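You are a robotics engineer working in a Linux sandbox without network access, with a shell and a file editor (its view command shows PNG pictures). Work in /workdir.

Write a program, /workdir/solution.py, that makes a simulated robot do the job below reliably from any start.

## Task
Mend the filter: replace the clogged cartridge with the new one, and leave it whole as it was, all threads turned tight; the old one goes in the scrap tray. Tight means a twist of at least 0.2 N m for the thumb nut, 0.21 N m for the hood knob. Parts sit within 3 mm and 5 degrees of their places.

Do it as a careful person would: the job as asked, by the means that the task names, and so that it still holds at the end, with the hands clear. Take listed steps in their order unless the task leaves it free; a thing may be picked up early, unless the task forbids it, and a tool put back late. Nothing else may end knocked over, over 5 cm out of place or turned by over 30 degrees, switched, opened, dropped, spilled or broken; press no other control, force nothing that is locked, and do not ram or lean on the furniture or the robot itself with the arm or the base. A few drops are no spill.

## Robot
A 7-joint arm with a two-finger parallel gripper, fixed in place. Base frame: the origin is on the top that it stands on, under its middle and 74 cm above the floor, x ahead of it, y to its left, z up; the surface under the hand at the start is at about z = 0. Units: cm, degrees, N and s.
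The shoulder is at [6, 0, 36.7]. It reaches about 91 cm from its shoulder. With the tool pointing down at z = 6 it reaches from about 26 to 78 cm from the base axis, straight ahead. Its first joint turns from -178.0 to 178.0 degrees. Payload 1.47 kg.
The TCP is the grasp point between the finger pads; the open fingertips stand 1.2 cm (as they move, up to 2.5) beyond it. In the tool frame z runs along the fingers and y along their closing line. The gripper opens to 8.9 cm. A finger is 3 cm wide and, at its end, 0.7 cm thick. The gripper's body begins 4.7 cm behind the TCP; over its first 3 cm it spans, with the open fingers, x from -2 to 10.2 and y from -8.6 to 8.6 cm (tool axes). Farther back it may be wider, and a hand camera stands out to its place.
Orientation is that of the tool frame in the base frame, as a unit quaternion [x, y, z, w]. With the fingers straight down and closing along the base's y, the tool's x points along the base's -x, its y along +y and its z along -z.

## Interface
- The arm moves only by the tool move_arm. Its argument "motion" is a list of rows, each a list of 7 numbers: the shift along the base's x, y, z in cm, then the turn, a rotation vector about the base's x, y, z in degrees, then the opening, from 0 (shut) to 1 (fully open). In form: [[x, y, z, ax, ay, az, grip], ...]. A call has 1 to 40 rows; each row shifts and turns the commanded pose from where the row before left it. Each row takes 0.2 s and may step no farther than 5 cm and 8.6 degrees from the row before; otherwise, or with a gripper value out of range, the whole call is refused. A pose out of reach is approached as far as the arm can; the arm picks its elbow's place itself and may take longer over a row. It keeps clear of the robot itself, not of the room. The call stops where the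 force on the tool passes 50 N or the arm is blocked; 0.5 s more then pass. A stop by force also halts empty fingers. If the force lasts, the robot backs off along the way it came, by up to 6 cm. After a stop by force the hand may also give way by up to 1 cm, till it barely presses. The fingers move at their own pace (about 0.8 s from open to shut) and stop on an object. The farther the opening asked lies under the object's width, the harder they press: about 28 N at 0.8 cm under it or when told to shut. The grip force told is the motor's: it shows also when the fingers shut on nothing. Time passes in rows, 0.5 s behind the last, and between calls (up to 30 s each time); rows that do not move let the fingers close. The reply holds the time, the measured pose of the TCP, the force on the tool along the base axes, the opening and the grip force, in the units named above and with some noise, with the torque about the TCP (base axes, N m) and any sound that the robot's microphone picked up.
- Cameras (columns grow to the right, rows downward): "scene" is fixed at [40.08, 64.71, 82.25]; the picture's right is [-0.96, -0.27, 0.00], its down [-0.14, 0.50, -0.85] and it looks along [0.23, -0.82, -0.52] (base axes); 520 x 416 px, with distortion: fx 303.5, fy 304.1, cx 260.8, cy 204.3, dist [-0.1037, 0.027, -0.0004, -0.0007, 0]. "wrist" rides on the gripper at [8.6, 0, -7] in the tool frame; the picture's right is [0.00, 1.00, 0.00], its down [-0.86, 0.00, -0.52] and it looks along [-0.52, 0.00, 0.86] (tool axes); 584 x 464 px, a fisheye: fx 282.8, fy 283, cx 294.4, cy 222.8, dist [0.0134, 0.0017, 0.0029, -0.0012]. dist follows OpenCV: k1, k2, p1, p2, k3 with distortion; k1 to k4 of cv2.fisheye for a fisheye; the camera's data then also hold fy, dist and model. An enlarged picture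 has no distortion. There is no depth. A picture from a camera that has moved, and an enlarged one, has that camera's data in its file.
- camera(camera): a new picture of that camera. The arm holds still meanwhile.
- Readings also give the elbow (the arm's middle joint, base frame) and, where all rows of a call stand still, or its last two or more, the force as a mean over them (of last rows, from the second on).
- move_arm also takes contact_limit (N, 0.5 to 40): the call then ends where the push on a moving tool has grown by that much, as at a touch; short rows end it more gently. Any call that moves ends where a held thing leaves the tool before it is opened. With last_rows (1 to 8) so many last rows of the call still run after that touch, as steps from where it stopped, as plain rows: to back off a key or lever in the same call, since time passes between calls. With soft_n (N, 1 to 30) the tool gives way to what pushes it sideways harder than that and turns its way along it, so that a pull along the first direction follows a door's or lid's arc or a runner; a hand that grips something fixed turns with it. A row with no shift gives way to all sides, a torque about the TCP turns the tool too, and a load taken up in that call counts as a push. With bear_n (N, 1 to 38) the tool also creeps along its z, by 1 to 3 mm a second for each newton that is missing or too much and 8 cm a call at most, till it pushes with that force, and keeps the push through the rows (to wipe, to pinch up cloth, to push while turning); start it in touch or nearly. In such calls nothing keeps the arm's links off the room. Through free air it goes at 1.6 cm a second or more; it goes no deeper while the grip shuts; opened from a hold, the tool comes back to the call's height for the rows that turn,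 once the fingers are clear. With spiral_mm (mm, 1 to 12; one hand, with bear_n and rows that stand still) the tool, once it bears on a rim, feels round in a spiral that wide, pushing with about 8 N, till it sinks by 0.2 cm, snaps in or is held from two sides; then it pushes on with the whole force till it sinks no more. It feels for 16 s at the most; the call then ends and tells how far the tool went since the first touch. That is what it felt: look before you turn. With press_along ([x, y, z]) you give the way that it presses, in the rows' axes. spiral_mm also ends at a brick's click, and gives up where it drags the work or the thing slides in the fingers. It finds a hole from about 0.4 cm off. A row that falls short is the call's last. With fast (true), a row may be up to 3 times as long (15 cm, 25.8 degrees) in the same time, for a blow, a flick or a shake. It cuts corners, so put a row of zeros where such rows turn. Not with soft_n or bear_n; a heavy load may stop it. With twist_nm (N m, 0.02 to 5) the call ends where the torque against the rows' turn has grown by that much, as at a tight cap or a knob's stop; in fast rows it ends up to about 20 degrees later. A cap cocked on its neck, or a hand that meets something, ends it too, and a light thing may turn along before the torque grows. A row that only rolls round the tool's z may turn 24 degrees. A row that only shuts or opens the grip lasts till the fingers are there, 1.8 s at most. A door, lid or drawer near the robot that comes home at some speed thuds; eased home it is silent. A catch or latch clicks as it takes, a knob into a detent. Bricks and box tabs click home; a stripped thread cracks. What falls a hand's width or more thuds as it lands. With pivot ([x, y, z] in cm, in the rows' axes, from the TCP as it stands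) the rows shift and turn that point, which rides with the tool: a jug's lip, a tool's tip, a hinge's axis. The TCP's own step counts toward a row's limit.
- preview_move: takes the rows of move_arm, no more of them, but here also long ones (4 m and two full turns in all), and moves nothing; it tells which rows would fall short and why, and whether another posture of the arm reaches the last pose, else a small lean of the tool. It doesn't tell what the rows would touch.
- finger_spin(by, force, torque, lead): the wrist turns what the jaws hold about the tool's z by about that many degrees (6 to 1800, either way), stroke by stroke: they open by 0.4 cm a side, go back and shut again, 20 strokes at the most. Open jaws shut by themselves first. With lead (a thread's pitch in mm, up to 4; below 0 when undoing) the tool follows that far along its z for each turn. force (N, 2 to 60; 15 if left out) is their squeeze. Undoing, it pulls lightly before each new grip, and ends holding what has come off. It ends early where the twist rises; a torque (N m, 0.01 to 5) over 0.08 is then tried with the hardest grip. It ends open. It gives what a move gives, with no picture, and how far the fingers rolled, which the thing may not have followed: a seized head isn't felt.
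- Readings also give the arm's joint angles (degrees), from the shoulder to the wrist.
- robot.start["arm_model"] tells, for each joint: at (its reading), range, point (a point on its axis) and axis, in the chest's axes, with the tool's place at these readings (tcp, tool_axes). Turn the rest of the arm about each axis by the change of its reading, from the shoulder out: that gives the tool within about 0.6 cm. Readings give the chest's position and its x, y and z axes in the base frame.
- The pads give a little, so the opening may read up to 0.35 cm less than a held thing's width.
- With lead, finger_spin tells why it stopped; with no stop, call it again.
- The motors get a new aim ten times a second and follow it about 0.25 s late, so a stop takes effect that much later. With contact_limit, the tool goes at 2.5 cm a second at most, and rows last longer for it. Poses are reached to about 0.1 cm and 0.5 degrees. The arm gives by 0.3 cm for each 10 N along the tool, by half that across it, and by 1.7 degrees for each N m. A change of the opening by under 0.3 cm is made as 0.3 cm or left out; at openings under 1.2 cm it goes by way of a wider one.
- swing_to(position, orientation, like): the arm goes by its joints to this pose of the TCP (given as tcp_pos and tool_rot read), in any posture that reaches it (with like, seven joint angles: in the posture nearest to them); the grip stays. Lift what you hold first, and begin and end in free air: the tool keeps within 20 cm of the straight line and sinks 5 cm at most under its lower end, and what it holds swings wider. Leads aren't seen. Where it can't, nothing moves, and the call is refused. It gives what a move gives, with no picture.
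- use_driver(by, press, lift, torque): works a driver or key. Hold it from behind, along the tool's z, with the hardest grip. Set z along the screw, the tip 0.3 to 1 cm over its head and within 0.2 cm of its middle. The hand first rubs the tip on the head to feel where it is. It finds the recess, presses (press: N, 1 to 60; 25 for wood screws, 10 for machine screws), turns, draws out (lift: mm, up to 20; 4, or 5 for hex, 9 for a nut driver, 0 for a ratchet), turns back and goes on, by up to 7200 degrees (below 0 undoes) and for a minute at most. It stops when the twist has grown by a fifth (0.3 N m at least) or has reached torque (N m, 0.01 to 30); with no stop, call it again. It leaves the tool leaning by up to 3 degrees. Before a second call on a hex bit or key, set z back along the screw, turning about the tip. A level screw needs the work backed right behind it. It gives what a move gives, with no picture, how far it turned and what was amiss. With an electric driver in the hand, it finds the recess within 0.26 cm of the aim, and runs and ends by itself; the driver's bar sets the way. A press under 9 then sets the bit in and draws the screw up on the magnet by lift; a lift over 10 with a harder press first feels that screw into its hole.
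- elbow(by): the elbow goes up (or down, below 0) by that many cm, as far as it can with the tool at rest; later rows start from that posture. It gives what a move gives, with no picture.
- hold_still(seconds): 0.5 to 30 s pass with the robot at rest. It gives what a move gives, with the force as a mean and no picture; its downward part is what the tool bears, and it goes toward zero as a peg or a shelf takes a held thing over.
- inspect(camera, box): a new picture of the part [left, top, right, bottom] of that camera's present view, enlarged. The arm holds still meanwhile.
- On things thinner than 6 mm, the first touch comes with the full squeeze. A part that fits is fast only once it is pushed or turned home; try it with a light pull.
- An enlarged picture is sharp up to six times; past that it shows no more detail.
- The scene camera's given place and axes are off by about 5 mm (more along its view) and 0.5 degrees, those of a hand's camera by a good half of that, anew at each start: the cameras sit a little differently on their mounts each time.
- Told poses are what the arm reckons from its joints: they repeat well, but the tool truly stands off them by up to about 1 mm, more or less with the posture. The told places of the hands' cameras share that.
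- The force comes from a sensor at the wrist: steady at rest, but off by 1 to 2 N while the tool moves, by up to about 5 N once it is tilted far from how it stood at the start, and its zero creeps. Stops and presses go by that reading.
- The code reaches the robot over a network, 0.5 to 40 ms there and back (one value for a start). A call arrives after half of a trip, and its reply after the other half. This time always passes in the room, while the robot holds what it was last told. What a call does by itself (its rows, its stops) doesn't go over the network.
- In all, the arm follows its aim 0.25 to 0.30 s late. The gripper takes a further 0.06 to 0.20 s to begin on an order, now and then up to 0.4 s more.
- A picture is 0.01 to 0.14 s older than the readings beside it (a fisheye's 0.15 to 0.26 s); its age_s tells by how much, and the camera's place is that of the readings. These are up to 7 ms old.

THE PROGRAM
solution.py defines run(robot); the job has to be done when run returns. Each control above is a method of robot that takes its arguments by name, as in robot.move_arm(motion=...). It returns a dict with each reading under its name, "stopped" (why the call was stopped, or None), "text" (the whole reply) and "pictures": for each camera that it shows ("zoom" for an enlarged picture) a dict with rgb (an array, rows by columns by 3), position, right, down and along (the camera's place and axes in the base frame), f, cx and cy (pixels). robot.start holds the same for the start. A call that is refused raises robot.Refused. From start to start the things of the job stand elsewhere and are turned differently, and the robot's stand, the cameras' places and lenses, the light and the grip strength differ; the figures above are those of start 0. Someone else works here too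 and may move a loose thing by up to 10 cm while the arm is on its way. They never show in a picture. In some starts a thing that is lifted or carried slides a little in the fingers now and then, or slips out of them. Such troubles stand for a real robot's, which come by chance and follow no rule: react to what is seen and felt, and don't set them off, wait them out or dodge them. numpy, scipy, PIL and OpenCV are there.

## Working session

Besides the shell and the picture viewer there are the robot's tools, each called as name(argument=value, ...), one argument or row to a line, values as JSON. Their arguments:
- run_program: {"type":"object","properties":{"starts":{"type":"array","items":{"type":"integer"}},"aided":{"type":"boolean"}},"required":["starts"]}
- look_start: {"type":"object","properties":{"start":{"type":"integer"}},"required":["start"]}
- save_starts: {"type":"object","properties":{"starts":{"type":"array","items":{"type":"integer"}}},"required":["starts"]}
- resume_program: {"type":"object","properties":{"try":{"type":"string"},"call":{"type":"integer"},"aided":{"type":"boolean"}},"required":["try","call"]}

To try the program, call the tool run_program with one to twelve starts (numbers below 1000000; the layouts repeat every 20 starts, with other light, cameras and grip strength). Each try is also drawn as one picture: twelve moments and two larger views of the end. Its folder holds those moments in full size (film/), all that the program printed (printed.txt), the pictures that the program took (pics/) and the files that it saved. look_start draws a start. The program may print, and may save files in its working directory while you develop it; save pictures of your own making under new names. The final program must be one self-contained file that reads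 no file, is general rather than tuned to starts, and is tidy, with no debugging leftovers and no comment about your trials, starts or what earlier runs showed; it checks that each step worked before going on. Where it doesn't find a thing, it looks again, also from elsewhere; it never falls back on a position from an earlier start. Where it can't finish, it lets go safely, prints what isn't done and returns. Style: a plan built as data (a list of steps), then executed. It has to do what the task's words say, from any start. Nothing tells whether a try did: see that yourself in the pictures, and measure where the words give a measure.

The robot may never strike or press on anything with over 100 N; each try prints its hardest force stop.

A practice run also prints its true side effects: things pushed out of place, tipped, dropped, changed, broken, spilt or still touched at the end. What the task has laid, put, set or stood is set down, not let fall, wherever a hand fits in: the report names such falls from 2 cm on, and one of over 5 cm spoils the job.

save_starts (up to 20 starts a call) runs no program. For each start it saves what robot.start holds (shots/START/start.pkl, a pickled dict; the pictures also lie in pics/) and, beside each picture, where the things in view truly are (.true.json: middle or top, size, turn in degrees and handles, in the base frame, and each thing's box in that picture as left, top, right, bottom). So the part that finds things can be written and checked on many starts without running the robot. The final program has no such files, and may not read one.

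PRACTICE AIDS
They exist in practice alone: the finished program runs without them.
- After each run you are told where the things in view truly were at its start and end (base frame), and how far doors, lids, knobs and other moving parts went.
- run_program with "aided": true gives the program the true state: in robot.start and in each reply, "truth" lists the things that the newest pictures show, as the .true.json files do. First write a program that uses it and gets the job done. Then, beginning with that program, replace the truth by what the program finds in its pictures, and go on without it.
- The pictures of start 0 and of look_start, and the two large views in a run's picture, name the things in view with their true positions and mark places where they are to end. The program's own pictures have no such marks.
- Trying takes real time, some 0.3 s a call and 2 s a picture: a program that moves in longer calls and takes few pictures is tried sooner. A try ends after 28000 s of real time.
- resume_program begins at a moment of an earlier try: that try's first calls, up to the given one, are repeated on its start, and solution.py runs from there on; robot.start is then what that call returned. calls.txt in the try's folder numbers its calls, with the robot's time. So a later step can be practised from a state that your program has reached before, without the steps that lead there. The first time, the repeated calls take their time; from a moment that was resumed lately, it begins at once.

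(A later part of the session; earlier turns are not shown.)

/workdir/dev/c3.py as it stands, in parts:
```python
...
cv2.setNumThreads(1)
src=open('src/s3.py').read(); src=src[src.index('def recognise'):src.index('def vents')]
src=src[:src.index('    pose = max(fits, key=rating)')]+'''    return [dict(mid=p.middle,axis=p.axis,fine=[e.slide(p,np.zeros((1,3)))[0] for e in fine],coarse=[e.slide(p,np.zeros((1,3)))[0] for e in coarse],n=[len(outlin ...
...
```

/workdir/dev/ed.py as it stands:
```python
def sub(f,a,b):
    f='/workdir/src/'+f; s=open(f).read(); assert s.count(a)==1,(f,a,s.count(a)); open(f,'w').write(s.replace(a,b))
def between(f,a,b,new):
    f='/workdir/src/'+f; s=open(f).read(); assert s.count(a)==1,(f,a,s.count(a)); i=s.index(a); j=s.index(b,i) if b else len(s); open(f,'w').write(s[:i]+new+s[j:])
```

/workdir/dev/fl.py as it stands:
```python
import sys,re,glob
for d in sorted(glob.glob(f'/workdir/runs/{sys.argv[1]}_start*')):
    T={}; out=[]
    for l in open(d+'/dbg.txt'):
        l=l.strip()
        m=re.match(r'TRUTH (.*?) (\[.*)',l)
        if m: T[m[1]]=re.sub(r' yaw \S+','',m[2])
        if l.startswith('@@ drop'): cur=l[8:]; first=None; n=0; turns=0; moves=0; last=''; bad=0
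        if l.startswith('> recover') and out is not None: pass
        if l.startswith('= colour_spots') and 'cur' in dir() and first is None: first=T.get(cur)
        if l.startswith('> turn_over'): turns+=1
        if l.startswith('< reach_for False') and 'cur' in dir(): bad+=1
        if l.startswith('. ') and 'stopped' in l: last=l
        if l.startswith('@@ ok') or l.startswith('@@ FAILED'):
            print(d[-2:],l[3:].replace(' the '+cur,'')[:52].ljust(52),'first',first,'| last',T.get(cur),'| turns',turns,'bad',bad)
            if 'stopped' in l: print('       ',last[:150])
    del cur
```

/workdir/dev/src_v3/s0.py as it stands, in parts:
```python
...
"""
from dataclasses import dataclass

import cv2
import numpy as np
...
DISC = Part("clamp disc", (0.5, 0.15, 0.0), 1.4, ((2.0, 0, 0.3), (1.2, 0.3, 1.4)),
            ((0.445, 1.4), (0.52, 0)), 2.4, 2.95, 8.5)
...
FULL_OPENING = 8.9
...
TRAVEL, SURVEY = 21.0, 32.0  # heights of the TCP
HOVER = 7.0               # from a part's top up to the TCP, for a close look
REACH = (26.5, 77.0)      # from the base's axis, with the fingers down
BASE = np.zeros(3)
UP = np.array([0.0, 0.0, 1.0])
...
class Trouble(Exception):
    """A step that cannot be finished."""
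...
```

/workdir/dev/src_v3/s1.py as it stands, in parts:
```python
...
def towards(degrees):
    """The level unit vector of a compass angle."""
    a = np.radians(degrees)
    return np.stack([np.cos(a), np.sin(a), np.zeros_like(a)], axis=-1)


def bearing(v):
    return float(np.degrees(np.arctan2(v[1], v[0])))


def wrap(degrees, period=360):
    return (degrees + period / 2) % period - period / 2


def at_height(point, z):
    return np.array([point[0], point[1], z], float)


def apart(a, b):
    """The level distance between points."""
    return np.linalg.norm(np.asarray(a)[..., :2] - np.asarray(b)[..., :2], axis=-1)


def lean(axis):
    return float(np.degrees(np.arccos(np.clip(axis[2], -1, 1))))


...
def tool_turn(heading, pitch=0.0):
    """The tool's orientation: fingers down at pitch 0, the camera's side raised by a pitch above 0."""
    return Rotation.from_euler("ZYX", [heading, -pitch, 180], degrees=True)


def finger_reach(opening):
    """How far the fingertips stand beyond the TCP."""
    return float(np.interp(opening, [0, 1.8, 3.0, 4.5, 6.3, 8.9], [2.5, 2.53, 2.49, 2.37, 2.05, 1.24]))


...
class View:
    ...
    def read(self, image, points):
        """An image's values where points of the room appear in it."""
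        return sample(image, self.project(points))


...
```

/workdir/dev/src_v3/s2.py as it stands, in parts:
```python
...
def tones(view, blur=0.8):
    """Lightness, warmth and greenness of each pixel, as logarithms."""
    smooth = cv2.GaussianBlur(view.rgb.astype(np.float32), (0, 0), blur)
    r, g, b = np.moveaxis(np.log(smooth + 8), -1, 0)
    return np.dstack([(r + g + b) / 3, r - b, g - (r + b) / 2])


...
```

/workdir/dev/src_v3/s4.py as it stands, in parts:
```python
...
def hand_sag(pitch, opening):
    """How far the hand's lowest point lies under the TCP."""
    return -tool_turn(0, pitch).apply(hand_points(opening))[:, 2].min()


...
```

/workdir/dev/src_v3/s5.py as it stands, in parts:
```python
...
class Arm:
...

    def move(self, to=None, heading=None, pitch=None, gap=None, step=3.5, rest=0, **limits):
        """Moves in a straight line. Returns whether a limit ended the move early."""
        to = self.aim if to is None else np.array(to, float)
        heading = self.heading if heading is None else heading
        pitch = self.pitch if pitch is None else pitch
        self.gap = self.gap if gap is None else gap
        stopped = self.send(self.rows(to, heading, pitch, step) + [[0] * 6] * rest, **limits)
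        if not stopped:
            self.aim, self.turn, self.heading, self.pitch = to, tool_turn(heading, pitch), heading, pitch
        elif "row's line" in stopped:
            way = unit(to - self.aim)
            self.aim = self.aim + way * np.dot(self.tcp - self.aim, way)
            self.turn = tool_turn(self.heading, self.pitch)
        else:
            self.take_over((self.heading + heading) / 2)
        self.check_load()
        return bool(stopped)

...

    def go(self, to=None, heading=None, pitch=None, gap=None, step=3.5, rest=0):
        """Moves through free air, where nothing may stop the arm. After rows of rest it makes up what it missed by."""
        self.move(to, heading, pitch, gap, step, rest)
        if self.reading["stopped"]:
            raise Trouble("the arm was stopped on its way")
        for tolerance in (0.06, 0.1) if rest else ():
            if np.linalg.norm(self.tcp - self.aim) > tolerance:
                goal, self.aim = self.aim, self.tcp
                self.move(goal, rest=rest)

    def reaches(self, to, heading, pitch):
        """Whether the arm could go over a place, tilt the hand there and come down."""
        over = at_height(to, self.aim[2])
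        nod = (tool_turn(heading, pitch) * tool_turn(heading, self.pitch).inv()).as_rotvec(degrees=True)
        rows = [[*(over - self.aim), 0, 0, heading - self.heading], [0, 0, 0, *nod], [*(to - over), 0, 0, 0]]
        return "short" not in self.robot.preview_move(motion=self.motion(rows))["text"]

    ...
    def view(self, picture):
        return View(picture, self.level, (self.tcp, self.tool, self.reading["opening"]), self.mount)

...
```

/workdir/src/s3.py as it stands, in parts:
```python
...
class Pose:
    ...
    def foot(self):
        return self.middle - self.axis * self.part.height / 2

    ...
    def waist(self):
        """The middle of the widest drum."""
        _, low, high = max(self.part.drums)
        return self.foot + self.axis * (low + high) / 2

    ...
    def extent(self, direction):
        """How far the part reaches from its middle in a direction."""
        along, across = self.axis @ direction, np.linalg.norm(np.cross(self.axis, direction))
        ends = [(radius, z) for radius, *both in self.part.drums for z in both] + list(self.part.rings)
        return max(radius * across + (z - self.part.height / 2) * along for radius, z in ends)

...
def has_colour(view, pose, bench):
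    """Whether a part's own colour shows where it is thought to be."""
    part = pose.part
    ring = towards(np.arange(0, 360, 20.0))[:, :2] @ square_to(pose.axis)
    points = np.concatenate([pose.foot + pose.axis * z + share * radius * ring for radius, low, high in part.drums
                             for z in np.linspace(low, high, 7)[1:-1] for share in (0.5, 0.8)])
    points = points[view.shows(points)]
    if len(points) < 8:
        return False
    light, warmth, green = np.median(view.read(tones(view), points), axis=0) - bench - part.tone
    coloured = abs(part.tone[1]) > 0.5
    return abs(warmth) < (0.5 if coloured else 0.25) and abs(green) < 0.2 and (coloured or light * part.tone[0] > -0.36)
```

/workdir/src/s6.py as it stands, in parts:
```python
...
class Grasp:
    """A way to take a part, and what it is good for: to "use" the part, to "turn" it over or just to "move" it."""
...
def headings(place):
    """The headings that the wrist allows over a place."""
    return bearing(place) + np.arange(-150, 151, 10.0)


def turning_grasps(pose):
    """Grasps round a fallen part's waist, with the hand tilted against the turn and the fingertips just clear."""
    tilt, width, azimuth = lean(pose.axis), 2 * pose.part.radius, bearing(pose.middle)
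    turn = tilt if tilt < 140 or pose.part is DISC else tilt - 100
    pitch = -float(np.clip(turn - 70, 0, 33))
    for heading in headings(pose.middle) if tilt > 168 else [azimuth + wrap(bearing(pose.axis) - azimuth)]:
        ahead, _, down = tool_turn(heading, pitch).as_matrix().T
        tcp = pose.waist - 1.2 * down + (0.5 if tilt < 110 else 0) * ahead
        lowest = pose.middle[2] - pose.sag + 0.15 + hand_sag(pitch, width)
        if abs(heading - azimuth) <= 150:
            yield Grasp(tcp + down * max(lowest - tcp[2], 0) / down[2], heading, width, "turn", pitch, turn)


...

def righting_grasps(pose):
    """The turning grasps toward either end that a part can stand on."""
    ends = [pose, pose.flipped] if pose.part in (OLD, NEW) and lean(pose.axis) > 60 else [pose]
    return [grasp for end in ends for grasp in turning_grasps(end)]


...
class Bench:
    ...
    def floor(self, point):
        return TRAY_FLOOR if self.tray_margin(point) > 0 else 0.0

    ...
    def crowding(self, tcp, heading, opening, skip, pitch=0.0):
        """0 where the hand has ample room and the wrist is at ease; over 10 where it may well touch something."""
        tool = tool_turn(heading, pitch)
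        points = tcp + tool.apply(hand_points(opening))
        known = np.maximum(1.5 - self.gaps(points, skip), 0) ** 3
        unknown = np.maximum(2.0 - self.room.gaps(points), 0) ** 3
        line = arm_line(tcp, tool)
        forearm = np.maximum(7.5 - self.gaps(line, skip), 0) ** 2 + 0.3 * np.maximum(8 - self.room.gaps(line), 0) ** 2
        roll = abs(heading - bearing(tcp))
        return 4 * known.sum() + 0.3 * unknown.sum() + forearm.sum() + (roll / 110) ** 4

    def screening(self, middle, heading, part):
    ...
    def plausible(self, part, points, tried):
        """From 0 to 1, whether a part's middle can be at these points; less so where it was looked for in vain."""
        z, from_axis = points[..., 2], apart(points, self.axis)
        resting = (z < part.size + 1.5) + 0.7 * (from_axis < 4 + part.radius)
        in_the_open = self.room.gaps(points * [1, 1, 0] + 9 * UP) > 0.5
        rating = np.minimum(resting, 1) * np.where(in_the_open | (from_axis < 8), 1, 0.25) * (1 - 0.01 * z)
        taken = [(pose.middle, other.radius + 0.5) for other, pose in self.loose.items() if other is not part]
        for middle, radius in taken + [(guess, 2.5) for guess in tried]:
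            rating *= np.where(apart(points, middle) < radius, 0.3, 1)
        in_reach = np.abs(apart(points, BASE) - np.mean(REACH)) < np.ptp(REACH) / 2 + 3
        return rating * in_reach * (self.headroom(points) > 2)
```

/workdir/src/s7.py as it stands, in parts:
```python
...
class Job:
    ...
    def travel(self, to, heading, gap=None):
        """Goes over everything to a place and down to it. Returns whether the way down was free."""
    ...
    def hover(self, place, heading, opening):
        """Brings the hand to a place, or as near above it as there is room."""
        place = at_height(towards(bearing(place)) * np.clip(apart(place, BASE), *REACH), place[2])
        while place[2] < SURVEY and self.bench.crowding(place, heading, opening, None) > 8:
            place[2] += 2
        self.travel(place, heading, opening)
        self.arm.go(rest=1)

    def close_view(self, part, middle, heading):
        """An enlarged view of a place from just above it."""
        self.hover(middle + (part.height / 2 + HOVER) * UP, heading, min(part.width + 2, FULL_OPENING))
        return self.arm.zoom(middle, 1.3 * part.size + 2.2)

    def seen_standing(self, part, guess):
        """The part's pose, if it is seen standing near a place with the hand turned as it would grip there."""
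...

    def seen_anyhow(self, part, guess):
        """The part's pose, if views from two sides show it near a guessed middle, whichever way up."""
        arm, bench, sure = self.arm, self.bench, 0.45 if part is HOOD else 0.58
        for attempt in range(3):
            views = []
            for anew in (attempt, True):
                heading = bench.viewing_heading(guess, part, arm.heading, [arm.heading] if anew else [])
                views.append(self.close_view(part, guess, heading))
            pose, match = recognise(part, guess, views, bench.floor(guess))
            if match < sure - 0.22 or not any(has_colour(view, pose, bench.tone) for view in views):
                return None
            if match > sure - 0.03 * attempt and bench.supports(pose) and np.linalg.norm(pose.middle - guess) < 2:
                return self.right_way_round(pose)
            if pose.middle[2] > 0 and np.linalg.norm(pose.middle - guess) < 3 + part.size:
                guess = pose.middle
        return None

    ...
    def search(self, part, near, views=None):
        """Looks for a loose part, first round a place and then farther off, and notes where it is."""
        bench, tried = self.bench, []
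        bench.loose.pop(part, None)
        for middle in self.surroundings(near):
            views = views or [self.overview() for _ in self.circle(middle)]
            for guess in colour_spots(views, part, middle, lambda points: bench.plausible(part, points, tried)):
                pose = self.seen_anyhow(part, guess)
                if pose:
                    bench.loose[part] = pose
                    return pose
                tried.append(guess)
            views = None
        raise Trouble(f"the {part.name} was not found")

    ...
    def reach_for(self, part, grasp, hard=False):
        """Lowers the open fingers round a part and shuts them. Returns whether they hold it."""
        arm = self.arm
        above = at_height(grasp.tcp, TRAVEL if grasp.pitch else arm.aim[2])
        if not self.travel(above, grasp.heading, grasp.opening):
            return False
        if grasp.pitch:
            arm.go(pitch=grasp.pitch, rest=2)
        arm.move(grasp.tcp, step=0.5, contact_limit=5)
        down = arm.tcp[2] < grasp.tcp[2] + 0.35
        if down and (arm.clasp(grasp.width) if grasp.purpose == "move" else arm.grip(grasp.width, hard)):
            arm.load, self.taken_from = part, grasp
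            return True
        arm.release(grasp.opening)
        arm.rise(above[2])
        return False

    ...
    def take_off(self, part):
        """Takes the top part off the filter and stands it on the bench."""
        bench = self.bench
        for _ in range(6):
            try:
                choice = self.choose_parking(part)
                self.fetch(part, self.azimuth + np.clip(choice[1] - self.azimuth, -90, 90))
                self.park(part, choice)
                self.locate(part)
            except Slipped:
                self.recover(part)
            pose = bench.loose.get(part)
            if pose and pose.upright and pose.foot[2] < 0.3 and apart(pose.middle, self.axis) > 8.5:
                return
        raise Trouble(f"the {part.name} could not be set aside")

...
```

View /workdir/runs/034_start24/film.png

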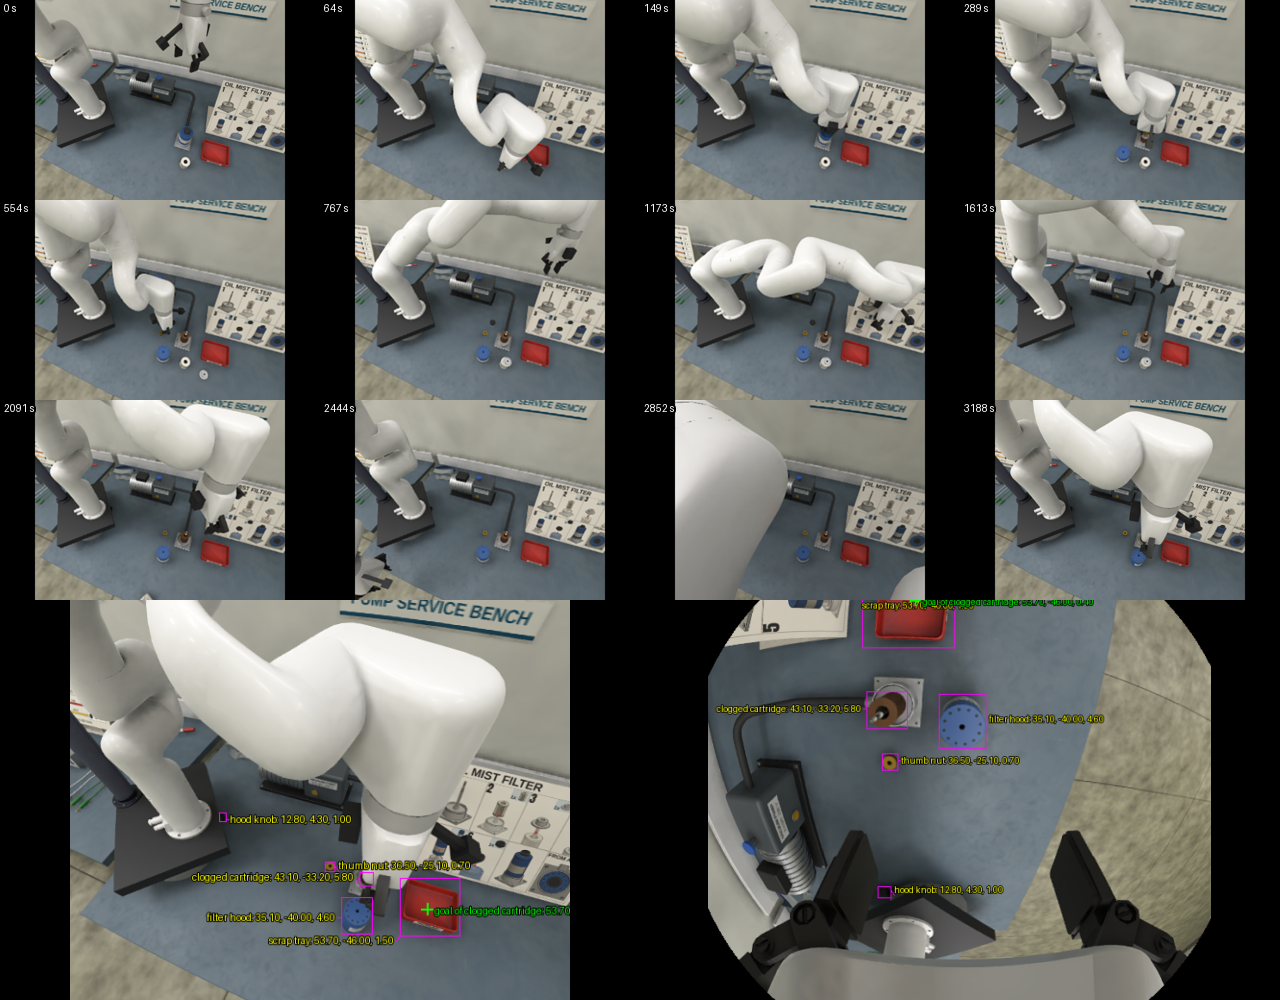

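```bash
cd /workdir; cat > /tmp/e.py <<'EOF'
exec(open('dev/ed.py').read())
between('s5.py','    def go(self','        for tolerance in','''    def go(self, to=None, heading=None, pitch=None, gap=None, step=3.5, rest=0):
        """Moves through free air, and goes on by touch if stopped. After rows of rest it makes up what it missed by."""
        goal = self.goal(to, heading, pitch)
        self.move(*goal, gap, step, rest)
        if self.reading["stopped"]:
            self.move(*goal, step=0.5, contact_limit=8)
        if self.reading["stopped"]:
            raise Trouble("the arm was stopped on its way")
''')
sub('s5.py','''                goal, self.aim = self.aim, self.tcp
                self.move(goal, rest=rest)
''','''                place, self.aim = self.aim, self.tcp
                self.move(place, rest=rest)
''')
sub('s5.py','''        to = self.aim if to is None else np.array(to, float)
        heading = self.heading if heading is None else heading
        pitch = self.pitch if pitch is None else pitch
        self.gap''','''        to, heading, pitch = self.goal(to, heading, pitch)
        self.gap''')
sub('s5.py','''    def move(self,''','''    def goal(self, to, heading, pitch):
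        """Place, heading and pitch, each as it is now unless given."""
        return (self.aim if to is None else np.array(to, float), self.heading if heading is None else heading,
                self.pitch if pitch is None else pitch)

    def move(self,''')
sub('s5.py','''        over = at_height(to, self.aim[2])
        nod''','''        over = within_reach(at_height(to, self.aim[2]))
        nod''')
sub('s0.py','''def lean(axis):''','''def within_reach(point):
    """The nearest place at a point's height that the hand reaches with the fingers down."""
    return at_height(towards(bearing(point)) * np.clip(apart(point, BASE), *REACH), point[2])


def lean(axis):''') if 'def lean' in open('src/s0.py').read() else sub('s1.py','''def lean(axis):''','''def within_reach(point):
    """The nearest place at a point's height that the hand reaches with the fingers down."""
    return at_height(towards(bearing(point)) * np.clip(apart(point, BASE), *REACH), point[2])


def lean(axis):''')
sub('s7.py','''        place = at_height(towards(bearing(place)) * np.clip(apart(place, BASE), *REACH), place[2])
''','''        place = within_reach(place)
''')
sub('s7.py','''        if not self.travel(above, grasp.heading, grasp.opening):
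            return False
        if grasp.pitch:
            arm.go(pitch=grasp.pitch, rest=2)
''','''        if not self.travel(within_reach(above) if grasp.pitch else above, grasp.heading, grasp.opening):
            return False
        if grasp.pitch:
            arm.go(pitch=grasp.pitch)
            arm.go(above, rest=2)
''')
between('s3.py','    light, warmth, green = np.median','\n\n# -----','''    light, warmth, green = (view.read(tones(view), points) - bench - part.tone).T
    if abs(part.tone[1]) > 0.5:
        return np.mean((abs(warmth) < 0.5) & (abs(green) < 0.2)) > 0.3
    return np.mean((abs(warmth) < 0.25) & (abs(green) < 0.2) & (light * part.tone[0] > -0.36)) > 0.45
''') if '# -----' in open('src/s3.py').read()[open('src/s3.py').read().index('light, warmth, green'):] else None
EOF
python3 /tmp/e.py; tail -12 src/s3.py; cat dev/ed.py
```

```text
    part = pose.part
    ring = towards(np.arange(0, 360, 20.0))[:, :2] @ square_to(pose.axis)
    points = np.concatenate([pose.foot + pose.axis * z + share * radius * ring for radius, low, high in part.drums
                             for z in np.linspace(low, high, 7)[1:-1] for share in (0.5, 0.8)])
    points = points[view.shows(points)]
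    if len(points) < 8:
        return False
    light, warmth, green = np.median(view.read(tones(view), points), axis=0) - bench - part.tone
    coloured = abs(part.tone[1]) > 0.5
    return abs(warmth) < (0.5 if coloured else 0.25) and abs(green) < 0.2 and (coloured or light * part.tone[0] > -0.36)


def sub(f,a,b):
    f='/workdir/src/'+f; s=open(f).read(); assert s.count(a)==1,(f,a,s.count(a)); open(f,'w').write(s.replace(a,b))
def between(f,a,b,new):
    f='/workdir/src/'+f; s=open(f).read(); assert s.count(a)==1,(f,a,s.count(a)); i=s.index(a); j=s.index(b,i) if b else len(s); open(f,'w').write(s[:i]+new+s[j:])
```

```bash
cd /workdir; cat > /tmp/e.py <<'EOF'
exec(open('dev/ed.py').read())
between('s3.py','    light, warmth, green = np.median',None,'''    light, warmth, green = (view.read(tones(view), points) - bench - part.tone).T
    if abs(part.tone[1]) > 0.5:
        return np.mean((abs(warmth) < 0.5) & (abs(green) < 0.2)) > 0.3
    return np.mean((abs(warmth) < 0.25) & (abs(green) < 0.2) & (light * part.tone[0] > -0.36)) > 0.45


''')
sub('s3.py','np.linspace(low, high, 7)[1:-1]','np.linspace(low, high, 10)[1:-1]')
between('s6.py','def turning_grasps','def righting_grasps','''def kept_clear(tcp, pose, heading, pitch, width):
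    """A place of the TCP, drawn back along the fingers till the hand stays over what the part rests on."""
    down = tool_turn(heading, pitch).apply(UP)
    lowest = pose.middle[2] - pose.sag + 0.15 + hand_sag(pitch, width)
    return tcp + down * max(lowest - tcp[2], 0) / down[2]


def turning_grasps(pose):
    """Grasps round a fallen part's waist, with the hand tilted against the turn."""
    tilt, width, azimuth = lean(pose.axis), 2 * pose.part.radius, bearing(pose.middle)
    turn = tilt if tilt < 140 or pose.part is DISC else tilt - 100
    pitch = -float(np.clip(turn - 70, 0, 33))
    for heading in headings(pose.middle) if tilt > 168 else [azimuth + wrap(bearing(pose.axis) - azimuth)]:
        ahead, _, down = tool_turn(heading, pitch).as_matrix().T
        tcp = kept_clear(pose.waist - 1.2 * down + (0.5 if tilt < 110 else 0) * ahead, pose, heading, pitch, width)
        if abs(heading - azimuth) <= 150:
            yield Grasp(tcp, heading, width, "turn", pitch, turn)


def moving_grasps(pose):
    """Grasps that only take a part out of a corner, each with a penalty for its awkwardness."""
    for heading, pitch in product(headings(pose.middle), (0.0, 35.0)):
        _, side, down = tool_turn(heading, pitch).as_matrix().T
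        left, right, endwise = pose.extent(side), pose.extent(-side), abs(side @ pose.axis)
        width, middle = left + right, at_height(pose.middle + side * (left - right) / 2, pose.waist[2])
        if width > FULL_OPENING - 1.2:
            continue
        for depth, offset in product((1.3, 0.3) + ((-0.6,) if endwise > 0.9 else ()), (-1, 0, 1)):
            tcp = middle + offset * towards(heading) - down * (finger_reach(width) - depth)
            penalty = 10 + 30 * endwise * np.sqrt(1 - endwise ** 2) + 6 * abs(offset) + 4 * (1.3 - depth) + pitch / 5
            yield penalty, Grasp(kept_clear(tcp, pose, heading, pitch, width), heading, width, "move", pitch)


''')
sub('s0.py','from dataclasses import dataclass\n','from dataclasses import dataclass\nfrom itertools import product\n')
sub('s6.py','''        roll = abs(heading - bearing(tcp))
        return 4 * known.sum() + 0.3 * unknown.sum() + forearm.sum() + (roll / 110) ** 4
''','''        roll, stretch = abs(heading - bearing(tcp)), max(apart(line[2], BASE) - REACH[1], 0)
        return 4 * known.sum() + 0.3 * unknown.sum() + forearm.sum() + (roll / 110) ** 4 + 50 * stretch ** 2
''')
sub('s6.py','''        in_reach = np.abs(apart(points, BASE) - np.mean(REACH)) < np.ptp(REACH) / 2 + 3
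''','''        in_reach = (apart(points, BASE) > REACH[0] - 8) & (apart(points, BASE) < REACH[1] + 12)
''')
sub('s7.py','''    def close_view(self, part, middle, heading):
        """An enlarged view of a place from just above it."""
        self.hover(middle + (part.height / 2 + HOVER) * UP, heading, min(part.width + 2, FULL_OPENING))
''','''    def close_view(self, part, middle, heading, lowest=0.0):
        """An enlarged view of a place from above it."""
        height = max(middle[2] + part.height / 2 + HOVER, lowest)
        self.hover(at_height(middle, height), heading, min(part.width + 2, FULL_OPENING))
''')
sub('s7.py','def seen_anyhow(self, part, guess):','def seen_anyhow(self, part, guess, lowest=0.0):')
sub('s7.py','views.append(self.close_view(part, guess, heading))','views.append(self.close_view(part, guess, heading, lowest))')
sub('s7.py','pose = self.seen_anyhow(part, guess)\n','pose = self.seen_anyhow(part, guess, TRAVEL - 2)\n')
EOF
python3 /tmp/e.py; dev/mk.sh; sed -n '/def seen_anyhow/,/def seen_on_rod/p;/def locate/,/def recover/p' src/s7.py
```

```text
    def seen_anyhow(self, part, guess, lowest=0.0):
        """The part's pose, if views from two sides show it near a guessed middle, whichever way up."""
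        arm, bench, sure = self.arm, self.bench, 0.45 if part is HOOD else 0.58
        for attempt in range(3):
            views = []
            for anew in (attempt, True):
                heading = bench.viewing_heading(guess, part, arm.heading, [arm.heading] if anew else [])
                views.append(self.close_view(part, guess, heading, lowest))
            pose, match = recognise(part, guess, views, bench.floor(guess))
            if match < sure - 0.22 or not any(has_colour(view, pose, bench.tone) for view in views):
                return None
            if match > sure - 0.03 * attempt and bench.supports(pose) and np.linalg.norm(pose.middle - guess) < 2:
                return self.right_way_round(pose)
            if pose.middle[2] > 0 and np.linalg.norm(pose.middle - guess) < 3 + part.size:
                guess = pose.middle
        return None

    def right_way_round(self, pose):
        """Tells the ends of a plain drum apart: the hood's top has the vents, and a cartridge's ends are alike."""
        if pose.part.drums[1:]:
            return pose
        pose = pose.flipped if pose.axis[2] < 0 else pose
        if pose.part is not HOOD:
            return pose
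        for end in (pose, pose.flipped):
            if lean(end.axis) > 120:
                return end
            place = at_height(end.top + 6 * end.axis, end.middle[2] + end.sag + HOVER)
            roll = np.clip(wrap(bearing(end.axis) - bearing(place)), -150, 150)
            self.hover(place, self.arm.heading if end.upright else bearing(place) + roll, FULL_OPENING)
            found = fit_vents(end, self.arm.zoom(end.top, 4.5), np.eye(3))
            if found:
                return found[0] if end.upright else end
        return pose

    def seen_on_rod(self, part):
    def locate(self, part):
        """Looks at a loose part where it was last seen, and searches if it is gone."""
        last = self.bench.loose[part]
        stood = last.upright and abs(last.foot[2] - self.bench.floor(last.foot)) < 0.3
        self.bench.loose[part] = (stood and self.seen_standing(part, last.middle)
                                  or self.seen_anyhow(part, last.middle) or self.search(part, last.middle))
        return self.bench.loose[part]

    def recover(self, part):
```

```bash
cd /workdir; cat > /tmp/e.py <<'EOF'
exec(open('dev/ed.py').read())
sub('s7.py','''        height = max(middle[2] + part.height / 2 + HOVER, lowest)
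        self.hover(at_height(middle, height), heading, min(part.width + 2, FULL_OPENING))
''','''        place = middle + (part.height / 2 + HOVER) * UP
        place += max(lowest - place[2], 0) * (UP + 0.3 * towards(heading))
        self.hover(place, heading, min(part.width + 2, FULL_OPENING))
''')
sub('s7.py','TRAVEL - 2)\n                if pose:','TRAVEL)\n                if pose:')
between('s7.py','''        last = self.bench.loose[part]
        stood''','    def recover','''        bench = self.bench
        for _ in range(2):
            last = bench.loose[part]
            stood = last.upright and abs(last.foot[2] - bench.floor(last.foot)) < 0.4
            pose = stood and self.seen_standing(part, last.middle) or self.seen_anyhow(part, last.middle)
            bench.loose[part] = pose or self.search(part, last.middle)
            if pose:
                break
        return bench.loose[part]

''')
EOF
python3 /tmp/e.py; dev/mk.sh dev/tail.py dev/drop.py
```

```text
(no output)
```

run_program(
  starts=[53,58,59,37,32,35,60,61,62,63],
  aided=true,
)

```text
start 53: the program ran to its end; ended at 1151 s after 702 calls; force stops 0; side effects: none; picture: runs/035_start53/film.png
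truly, at the start (base frame, cm): new cartridge middle [62.4, -5.3, 2.8], turned 96.0 degrees; filter hood middle [51.0, 3.0, 7.6], turned -180.0 degrees; hood knob middle [51.0, 3.0, 13.1], turned -180.0 degrees; scrap top [34.5, 4.5, 0.4], turned -180.0 degrees; leaflet middle [25.2, -23.7, 13.3], turned -177.0 degrees
truly, at the end (base frame, cm): new cartridge middle [57.7, -5.0, 2.8], turned -22.0 degrees; clamp disc middle [63.6, 13.6, 0.7], turned 159.0 degrees; filter hood middle [43.2, -6.2, 4.6], turned 158.0 degrees; thumb nut middle [41.4, 14.6, 0.7], turned 96.0 degrees; hood knob middle [61.6, 5.2, 1.0], turned -174.0 degrees; clogged cartridge middle [50.9, 3.0, 5.8], turned 179.0 degrees; scrap top [34.5, 4.5, 0.4], turned -180.0 degrees; scrap tray middle [34.5, 4.5, 1.5], turned -180.0 degrees; leaflet middle [25.2, -23.7, 13.3], turned -177.0 degrees

start 58: the program ran to its end; ended at 465 s after 299 calls; force stops 0; side effects: none; picture: runs/035_start58/film.png
truly, at the start (base frame, cm): new cartridge middle [68.8, -24.4, 2.8], turned -30.0 degrees; filter hood middle [56.0, -17.0, 7.6], turned 180.0 degrees; hood knob middle [56.0, -17.0, 13.1], turned 180.0 degrees; scrap top [39.5, -15.5, 0.4], turned 180.0 degrees; scrap tray middle [39.5, -15.5, 1.5], turned 180.0 degrees
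truly, at the end (base frame, cm): new cartridge middle [68.8, -24.4, 2.8], turned -30.0 degrees; clamp disc middle [56.0, -17.0, 9.2], turned -179.0 degrees; filter hood middle [67.3, -12.8, 4.6], turned -180.0 degrees; thumb nut middle [-8.6, 14.6, 1.3], turned -3.0 degrees; hood knob middle [60.3, -5.5, 1.0], turned -38.0 degrees; clogged cartridge middle [56.0, -17.0, 5.8], turned -179.0 degrees; scrap top [39.5, -15.5, 0.4], turned 180.0 degrees; scrap tray middle [39.5, -15.5, 1.5], turned 180.0 degrees; leaflet middle [20.3, -33.4, 13.3], turned 180.0 degrees
Stopped: the thumb nut was not found. Not done: take off the thumb nut; take off the clamp disc; drops

start 59: the program ran to its end; ended at 1688 s after 958 calls; force stops 0; side effects: none; picture: runs/035_start59/film.png
truly, at the start (base frame, cm): new cartridge middle [65.1, -0.1, 2.8], turned 126.0 degrees; filter hood middle [46.0, -17.0, 7.6], turned 180.0 degrees; hood knob middle [46.0, -17.0, 13.1], turned 180.0 degrees; scrap top [29.5, -15.5, 0.4], turned 180.0 degrees; scrap tray middle [29.5, -15.5, 1.5], turned 180.0 degrees
truly, at the end (base frame, cm): new cartridge middle [39.3, -5.4, 2.8], turned -166.0 degrees; clamp disc middle [57.4, -26.6, 0.7], turned -137.0 degrees; filter hood middle [48.9, -0.8, 4.6], turned -170.0 degrees; thumb nut middle [38.3, -26.2, 0.7], turned -10.0 degrees; hood knob middle [56.9, -17.8, 1.0], turned 87.0 degrees; clogged cartridge middle [46.0, -17.0, 5.8], turned -179.0 degrees; scrap top [29.5, -15.5, 0.4], turned 180.0 degrees; scrap tray middle [29.5, -15.5, 1.5], turned 180.0 degrees

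start 37: the program ran to its end; ended at 1789 s after 1036 calls; force stops 0; side effects: mf cartridge on the floor; mf hood on the floor; picture: runs/035_start37/film.png
truly, at the start (base frame, cm): new cartridge middle [41.9, -16.3, 2.8], turned 125.0 degrees; filter hood middle [51.0, -7.0, 7.6], turned 180.0 degrees; hood knob middle [51.0, -7.0, 13.1], turned 180.0 degrees; scrap top [34.5, -5.5, 0.4], turned 180.0 degrees; leaflet middle [32.7, -42.1, 13.3], turned 173.0 degrees; scrap tray middle [34.5, -5.5, 1.5], turned 180.0 degrees
truly, at the end (base frame, cm): clamp disc middle [60.9, 3.9, 0.7], turned 174.0 degrees; filter hood middle [62.2, 101.3, -71.1], turned 103.0 degrees; thumb nut middle [60.0, -12.2, 0.7], turned 100.0 degrees; hood knob middle [60.9, -3.5, 1.0], turned 66.0 degrees; clogged cartridge middle [51.0, -7.0, 5.8], turned -179.0 degrees; scrap top [34.5, -5.5, 0.4], turned 180.0 degrees
FAILED new cartridge the new cartridge was not found
FAILED filter hood the filter hood was not found

start 32: the program ran to its end; ended at 1913 s after 1067 calls; force stops 0; side effects: mf knob on the floor; picture: runs/035_start32/film.png
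truly, at the start (base frame, cm): new cartridge middle [75.4, 11.6, 2.8], turned 16.0 degrees; filter hood middle [56.0, -2.0, 7.6], turned 180.0 degrees; hood knob middle [56.0, -2.0, 13.1], turned 180.0 degrees; scrap top [39.5, -0.5, 0.4], turned 180.0 degrees; scrap tray middle [39.5, -0.5, 1.5], turned 180.0 degrees
truly, at the end (base frame, cm): new cartridge middle [65.0, 3.3, 2.8], turned 138.0 degrees; clamp disc middle [67.4, -6.3, 0.7], turned -26.0 degrees; filter hood middle [64.3, -16.2, 4.6], turned 120.0 degrees; thumb nut middle [49.3, -10.0, 0.7], turned 124.0 degrees; clogged cartridge middle [56.0, -2.1, 5.8], turned -179.0 degrees; scrap top [39.5, -0.5, 0.4], turned 180.0 degrees; scrap tray middle [39.5, -0.5, 1.5], turned 180.0 degrees; leaflet middle [28.1, -29.3, 13.3], turned 168.0 degrees
FAILED hood knob the hood knob was not found

start 35: the program ran to its end; ended at 1837 s after 1050 calls; force stops 0; side effects: none; picture: runs/035_start35/film.png
truly, at the start (base frame, cm): new cartridge middle [69.3, 15.8, 2.8], turned 120.0 degrees; filter hood middle [56.0, -2.0, 7.6], turned -180.0 degrees; hood knob middle [56.0, -2.0, 13.1], turned -180.0 degrees; scrap top [39.5, -0.5, 0.4], turned -180.0 degrees; leaflet middle [32.7, -21.7, 13.3], turned 176.0 degrees; scrap tray middle [39.5, -0.5, 1.5], turned -180.0 degrees
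truly, at the end (base frame, cm): new cartridge middle [45.4, 10.7, 2.8], turned 2.0 degrees; clamp disc middle [70.3, 6.3, 0.7], turned -32.0 degrees; filter hood middle [65.9, -5.5, 4.6], turned 162.0 degrees; thumb nut middle [62.8, 6.1, 0.7], turned -48.0 degrees; hood knob middle [52.4, 8.0, 1.0], turned -159.0 degrees; clogged cartridge middle [56.0, -2.0, 5.8], turned -179.0 degrees; scrap top [38.2, -0.6, 0.4], turned -173.0 degrees; scrap tray middle [38.2, -0.6, 1.5], turned -173.0 degrees; leaflet middle [32.7, -21.7, 13.3], turned 176.0 degrees

start 60: the program ran to its end; ended at 2678 s after 1517 calls; force stops 0; side effects: none; picture: runs/035_start60/film.png
truly, at the start (base frame, cm): new cartridge middle [56.0, -16.3, 2.8], turned 97.0 degrees; filter hood middle [46.0, -12.0, 7.6], turned 180.0 degrees; hood knob middle [46.0, -12.0, 13.1], turned 180.0 degrees; scrap top [29.5, -10.5, 0.4], turned 180.0 degrees; scrap tray middle [29.5, -10.5, 1.5], turned 180.0 degrees; leaflet middle [20.7, -29.2, 13.3], turned -177.0 degrees
truly, at the end (base frame, cm): new cartridge middle [58.6, -16.6, 2.8], turned 52.0 degrees; clamp disc middle [39.7, -3.2, 0.7], turned -81.0 degrees; filter hood middle [54.1, -5.3, 4.6], turned -16.0 degrees; thumb nut middle [62.7, -28.2, 1.3], turned -12.0 degrees; hood knob middle [52.6, -23.8, 1.0], turned -49.0 degrees; clogged cartridge middle [46.0, -12.0, 5.8], turned -180.0 degrees; scrap top [28.9, -10.7, 0.4], turned -178.0 degrees; scrap tray middle [28.9, -10.7, 1.5], turned -178.0 degrees
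FAILED thumb nut the thumb nut was not found

start 61: the program ran to its end; ended at 2369 s after 1343 calls; force stops 0; side effects: none; picture: runs/035_start61/film.png
truly, at the start (base frame, cm): new cartridge middle [54.3, 10.8, 2.8], turned 86.0 degrees; filter hood middle [56.0, -7.0, 7.6], turned 180.0 degrees; hood knob middle [56.0, -7.0, 13.1], turned 180.0 degrees; scrap top [39.5, -5.5, 0.4], turned 180.0 degrees
truly, at the end (base frame, cm): new cartridge middle [67.8, -9.8, 2.8], turned -160.0 degrees; clamp disc middle [48.3, -16.1, 0.7], turned -117.0 degrees; filter hood middle [52.4, 2.8, 4.6], turned -83.0 degrees; thumb nut middle [65.2, -14.9, 0.7], turned 77.0 degrees; hood knob middle [83.1, -25.9, 1.6], turned 48.0 degrees; clogged cartridge middle [56.0, -7.0, 5.8], turned -179.0 degrees; scrap top [39.5, -5.5, 0.4], turned 180.0 degrees; scrap tray middle [39.5, -5.5, 1.5], turned 180.0 degrees
FAILED hood knob the hood knob was not found

start 62: the program ran to its end; ended at 1446 s after 917 calls; force stops 0; side effects: none; picture: runs/035_start62/film.png
truly, at the start (base frame, cm): new cartridge middle [38.6, 13.4, 2.8], turned 55.0 degrees; filter hood middle [41.0, 3.0, 7.6], turned 180.0 degrees; hood knob middle [41.0, 3.0, 13.1], turned 180.0 degrees; scrap top [24.5, 4.5, 0.4], turned 180.0 degrees; leaflet middle [25.1, -27.1, 13.3], turned 163.0 degrees; scrap tray middle [24.5, 4.5, 1.5], turned 180.0 degrees
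truly, at the end (base frame, cm): new cartridge middle [39.1, 13.2, 2.8], turned 74.0 degrees; clamp disc middle [59.2, 3.0, 0.7], turned 157.0 degrees; filter hood middle [49.1, -3.6, 4.6], turned 144.0 degrees; hood knob middle [49.9, 11.4, 1.3], turned -75.0 degrees; clogged cartridge middle [41.0, 3.0, 5.8], turned -179.0 degrees; scrap top [24.5, 4.5, 0.4], turned 180.0 degrees; leaflet middle [25.1, -27.1, 13.3], turned 163.0 degrees; scrap tray middle [24.5, 4.5, 1.5], turned 180.0 degrees
FAILED thumb nut the thumb nut could not be picked up upright

start 63: the program ran to its end; ended at 1795 s after 1033 calls; force stops 0; side effects: none; picture: runs/035_start63/film.png
truly, at the start (base frame, cm): new cartridge middle [46.7, -7.8, 2.8], turned -89.0 degrees; filter hood middle [41.0, -17.0, 7.6], turned 180.0 degrees; hood knob middle [41.0, -17.0, 13.1], turned 180.0 degrees; scrap top [24.5, -15.5, 0.4], turned 180.0 degrees; scrap tray middle [24.5, -15.5, 1.5], turned 180.0 degrees
truly, at the end (base frame, cm): new cartridge middle [44.5, -7.2, 2.8], turned 41.0 degrees; clamp disc middle [54.8, -11.8, 0.7], turned 31.0 degrees; filter hood middle [93.6, -33.0, 2.9], turned -9.0 degrees; thumb nut middle [11.9, 5.3, 1.3], turned -168.0 degrees; hood knob middle [47.2, -14.2, 1.6], turned 33.0 degrees; clogged cartridge middle [41.0, -17.0, 5.8], turned -178.0 degrees; scrap top [24.5, -15.5, 0.4], turned 180.0 degrees; leaflet middle [16.2, -34.6, 13.3], turned 179.0 degrees; scrap tray middle [24.5, -15.5, 1.5], turned 180.0 degrees
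FAILED thumb nut the thumb nut was not found
FAILED hood knob the hood knob was not found
FAILED filter hood the filter hood was not found
```

```bash
cd /workdir; python3 dev/fl.py 035
```

```text
32 ok thumb nut 426                                     first [61.0, -10.6, 0.7] tilt 180 | last [49.3, -10.0, 0.7] tilt 0 | turns 2 bad 4
32 ok clamp disc 177                                    first [73.9, 0.7, 0.7] tilt 0 | last [65.9, -5.6, 0.7] tilt 0 | turns 0 bad 0
32 FAILED hood knob was not found                       first [65.0, -49.2, -73.0] tilt 180 | last [65.0, -49.2, -73.0] tilt 180 | turns 0 bad 0
32 ok new cartridge 163                                 first [81.1, 4.0, 2.8] tilt 180 | last [65.0, 3.3, 2.8] tilt 180 | turns 1 bad 0
32 ok filter hood 220                                   first [53.3, 10.8, 2.9] tilt 90 | last [64.3, -16.2, 4.6] tilt 0 | turns 1 bad 0
35 ok thumb nut 281                                     first [45.3, 7.5, 0.7] tilt 180 | last [62.7, 6.1, 0.7] tilt 0 | turns 2 bad 0
35 ok clamp disc 282                                    first [45.6, 5.8, 1.1] tilt 152 | last [70.3, 6.3, 0.7] tilt 0 | turns 2 bad 0
35 ok hood knob 322                                     first [59.8, 9.2, 1.0] tilt 180 | last [52.4, 8.0, 1.0] tilt 0 | turns 2 bad 0
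35 ok new cartridge 191                                 first [60.8, 11.7, 2.0] tilt 90 | last [45.4, 10.7, 2.8] tilt 0 | turns 1 bad 0
35 ok filter hood 340                                   first [76.4, -4.3, 2.9] tilt 90 | last [65.9, -5.5, 4.6] tilt 0 | turns 2 bad 0
37 ok thumb nut 192                                     first [62.5, -7.3, 0.7] tilt 180 | last [60.0, -12.2, 0.7] tilt 0 | turns 1 bad 0
37 ok clamp disc 250                                    first [66.2, -7.4, 0.7] tilt 180 | last [60.7, 4.5, 0.7] tilt 0 | turns 1 bad 0
37 ok hood knob 273                                     first [59.3, 9.8, 1.0] tilt 180 | last [60.9, -3.5, 1.0] tilt 0 | turns 2 bad 0
37 FAILED new cartridge was not found                   first [-49.2, -4.2, -72.0] tilt 90 | last [-49.2, -4.2, -72.0] tilt 90 | turns 0 bad 0
37 FAILED filter hood was not found                     first [42.7, 7.1, 4.6] tilt 0 | last [62.2, 101.3, -71.1] tilt 90 | turns 0 bad 1
53 ok thumb nut 282                                     first [49.3, 15.9, 0.7] tilt 180 | last [41.4, 14.6, 0.7] tilt 0 | turns 2 bad 0
53 ok clamp disc 116                                    first [45.6, -3.9, 0.7] tilt 0 | last [63.6, 13.6, 0.7] tilt 0 | turns 0 bad 0
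53 ok hood knob 114                                     first [56.9, 10.3, 1.0] tilt 0 | last [61.4, 4.9, 1.0] tilt 0 | turns 0 bad 0
53 ok new cartridge 103                                 first [57.7, 2.7, 2.8] tilt 0 | last [57.7, -5.0, 2.8] tilt 0 | turns 0 bad 0
53 ok filter hood 117                                   first [50.0, 11.6, 4.6] tilt 0 | last [43.2, -6.2, 4.6] tilt 0 | turns 0 bad 0Traceback (most recent call last):
  File "/workdir/dev/fl.py", line 17, in <module>
    del cur
        ^^^
NameError: name 'cur' is not defined. Did you mean: 'chr'?
```

```bash
cd /workdir; sed -i 's/    del cur/    globals().pop("cur",None)/' dev/fl.py; python3 dev/fl.py 035 | tail -25; grep -B8 -A8 "left the tool" runs/035_start58/dbg.txt | cut -c1-190
```

```text
59 ok thumb nut 274                                     first [41.5, -33.0, 0.7] tilt 180 | last [38.3, -26.2, 0.7] tilt 0 | turns 2 bad 0
59 ok clamp disc 116                                    first [50.5, -23.9, 0.7] tilt 0 | last [57.4, -26.6, 0.7] tilt 0 | turns 0 bad 0
59 ok hood knob 495                                     first [46.1, -11.6, 1.6] tilt 90 | last [56.5, -16.9, 1.0] tilt 0 | turns 2 bad 0
59 ok new cartridge 255                                 first [55.7, -8.3, 2.0] tilt 90 | last [39.3, -5.4, 2.8] tilt 0 | turns 2 bad 0
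59 ok filter hood 126                                   first [54.0, -11.8, 4.6] tilt 0 | last [48.9, -0.8, 4.6] tilt 0 | turns 0 bad 0
60 FAILED thumb nut was not found                       first [27.1, 8.6, 0.7] tilt 180 | last [62.7, -28.2, 1.3] tilt 90 | turns 1 bad 0
60 ok clamp disc 385                                    first [51.4, 18.7, 0.7] tilt 180 | last [40.8, -2.9, 0.7] tilt 0 | turns 2 bad 0
60 ok hood knob 918                                     first [48.3, 1.2, 1.3] tilt 38 | last [52.6, -23.8, 1.0] tilt 0 | turns 3 bad 1
60 ok new cartridge 294                                 first [86.8, -7.9, 2.0] tilt 90 | last [58.6, -16.6, 2.8] tilt 180 | turns 2 bad 0
60 ok filter hood 312                                   first [44.3, -1.3, 2.9] tilt 90 | last [54.1, -5.3, 4.6] tilt 0 | turns 2 bad 0
61 ok thumb nut 414                                     first [44.5, -13.8, 1.3] tilt 90 | last [65.2, -14.9, 0.7] tilt 0 | turns 3 bad 0
61 ok clamp disc 313                                    first [64.2, 23.2, 0.7] tilt 180 | last [48.3, -16.1, 0.7] tilt 0 | turns 1 bad 0
61 FAILED hood knob was not found                       first [83.1, -25.9, 1.6] tilt 90 | last [83.1, -25.9, 1.6] tilt 90 | turns 0 bad 0
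61 ok new cartridge 188                                 first [54.2, 20.6, 2.0] tilt 90 | last [66.5, -7.0, 2.8] tilt 0 | turns 1 bad 0
61 ok filter hood 375                                   first [62.0, -4.0, 2.9] tilt 90 | last [52.4, 2.8, 4.6] tilt 0 | turns 2 bad 0
62 FAILED thumb nut could not be picked up upright      first [88.6, -15.6, 1.3] tilt 90 | last [88.6, -15.6, 1.3] tilt 90 | turns 0 bad 0
62 ok clamp disc 112                                    first [49.7, 15.9, 0.7] tilt 0 | last [57.5, 3.0, 0.7] tilt 0 | turns 0 bad 0
62 ok hood knob 265                                     first [57.0, 9.3, 1.0] tilt 180 | last [49.0, 9.8, 1.0] tilt 0 | turns 2 bad 0
62 ok new cartridge 312                                 first [45.8, 20.1, 2.8] tilt 0 | last [39.1, 13.2, 2.8] tilt 0 | turns 1 bad 1
62 ok filter hood 199                                   first [52.9, 7.2, 2.9] tilt 90 | last [49.1, -3.6, 4.6] tilt 0 | turns 1 bad 0
63 FAILED thumb nut was not found                       first [47.5, -11.0, 0.7] tilt 180 | last [11.9, 5.3, 1.3] tilt 90 | turns 1 bad 0
63 ok clamp disc 113                                    first [38.8, -9.6, 0.7] tilt 0 | last [54.8, -11.8, 0.7] tilt 0 | turns 0 bad 0
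63 FAILED hood knob was not found                       first [50.1, -12.5, 1.6] tilt 90 | last [47.2, -14.2, 1.6] tilt 90 | turns 1 bad 0
63 ok new cartridge 184                                 first [51.5, 6.8, 2.0] tilt 90 | last [44.5, -7.2, 2.8] tilt 0 | turns 1 bad 0
63 FAILED filter hood was not found                     first [93.6, -33.0, 2.9] tilt 90 | last [93.6, -33.0, 2.9] tilt 90 | turns 0 bad 0
    . 241 t365 [55.87, -16.79, 13.31] h-107 p-0.2 F [-0.1, 0.0, 0.4] Tz 0.01 o 3.55 0.1 
    . 242 t366 [55.97, -16.83, 13.35] h-107 p-0.2 F [2.0, -1.5, 0.2] Tz 0.02 o 2.52 18.6 
    . 243 t368 [55.9, -16.91, 13.43] h73 p-0.3 F [-0.5, -2.7, 0.2] Tz -0.01 o 2.52 19.0 
    . 244 t369 [55.9, -16.91, 13.42] h73 p-0.3 F [-0.3, -3.5, 0.2] Tz 0.0 o 2.52 18.7 
    . 245 t371 [55.91, -16.79, 14.1] h73 p-0.1 F [-0.2, -1.2, -1.1] Tz -0.01 o 2.52 19.0 contact_limit=5 
  . 246 t373 [55.89, -16.77, 16.82] h73 p-0.1 F [-0.2, 0.1, -0.5] Tz 0.0 o 2.52 18.8 contact_limit=15 
> park thumb nut ([52.34 -6.96  0.  ], 42.43)
  > set_down thumb nut [52.34 -6.96  0.  ] 42.43
    . 247 t374 [52.32, -7.01, 16.85] h42 p-0.2 F [-0.3, 0.2, 0.2] Tz 0.01 o 2.28 0.1 stopped in row 4: the held thing left the tool; th heard: thud
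> recover thumb nut
## The thumb nut slipped out of the fingers; looking for it.
  . 249 t378 [52.26, -7.0, 20.87] h42 p0.2 F [-0.4, 0.1, 0.2] Tz 0.0 o 2.28 0.1 
  > search thumb nut [52.32 -7.01 16.96]
    . 250 t379 [52.27, -7.0, 31.87] h42 p0.1 F [-0.7, 0.5, 0.2] Tz 0.01 o 2.28 0.2 
    . 251 t382 [51.31, -2.15, 31.87] h103 p0.2 F [-0.4, 0.0, 0.5] Tz 0.0 o 8.88 0.0 
    . 252 t383 [51.22, -2.08, 31.86] h102 p0.2 F [-0.5, 0.1, 0.4] Tz 0.0 o 8.88 0.1 
    . 253 camera
```

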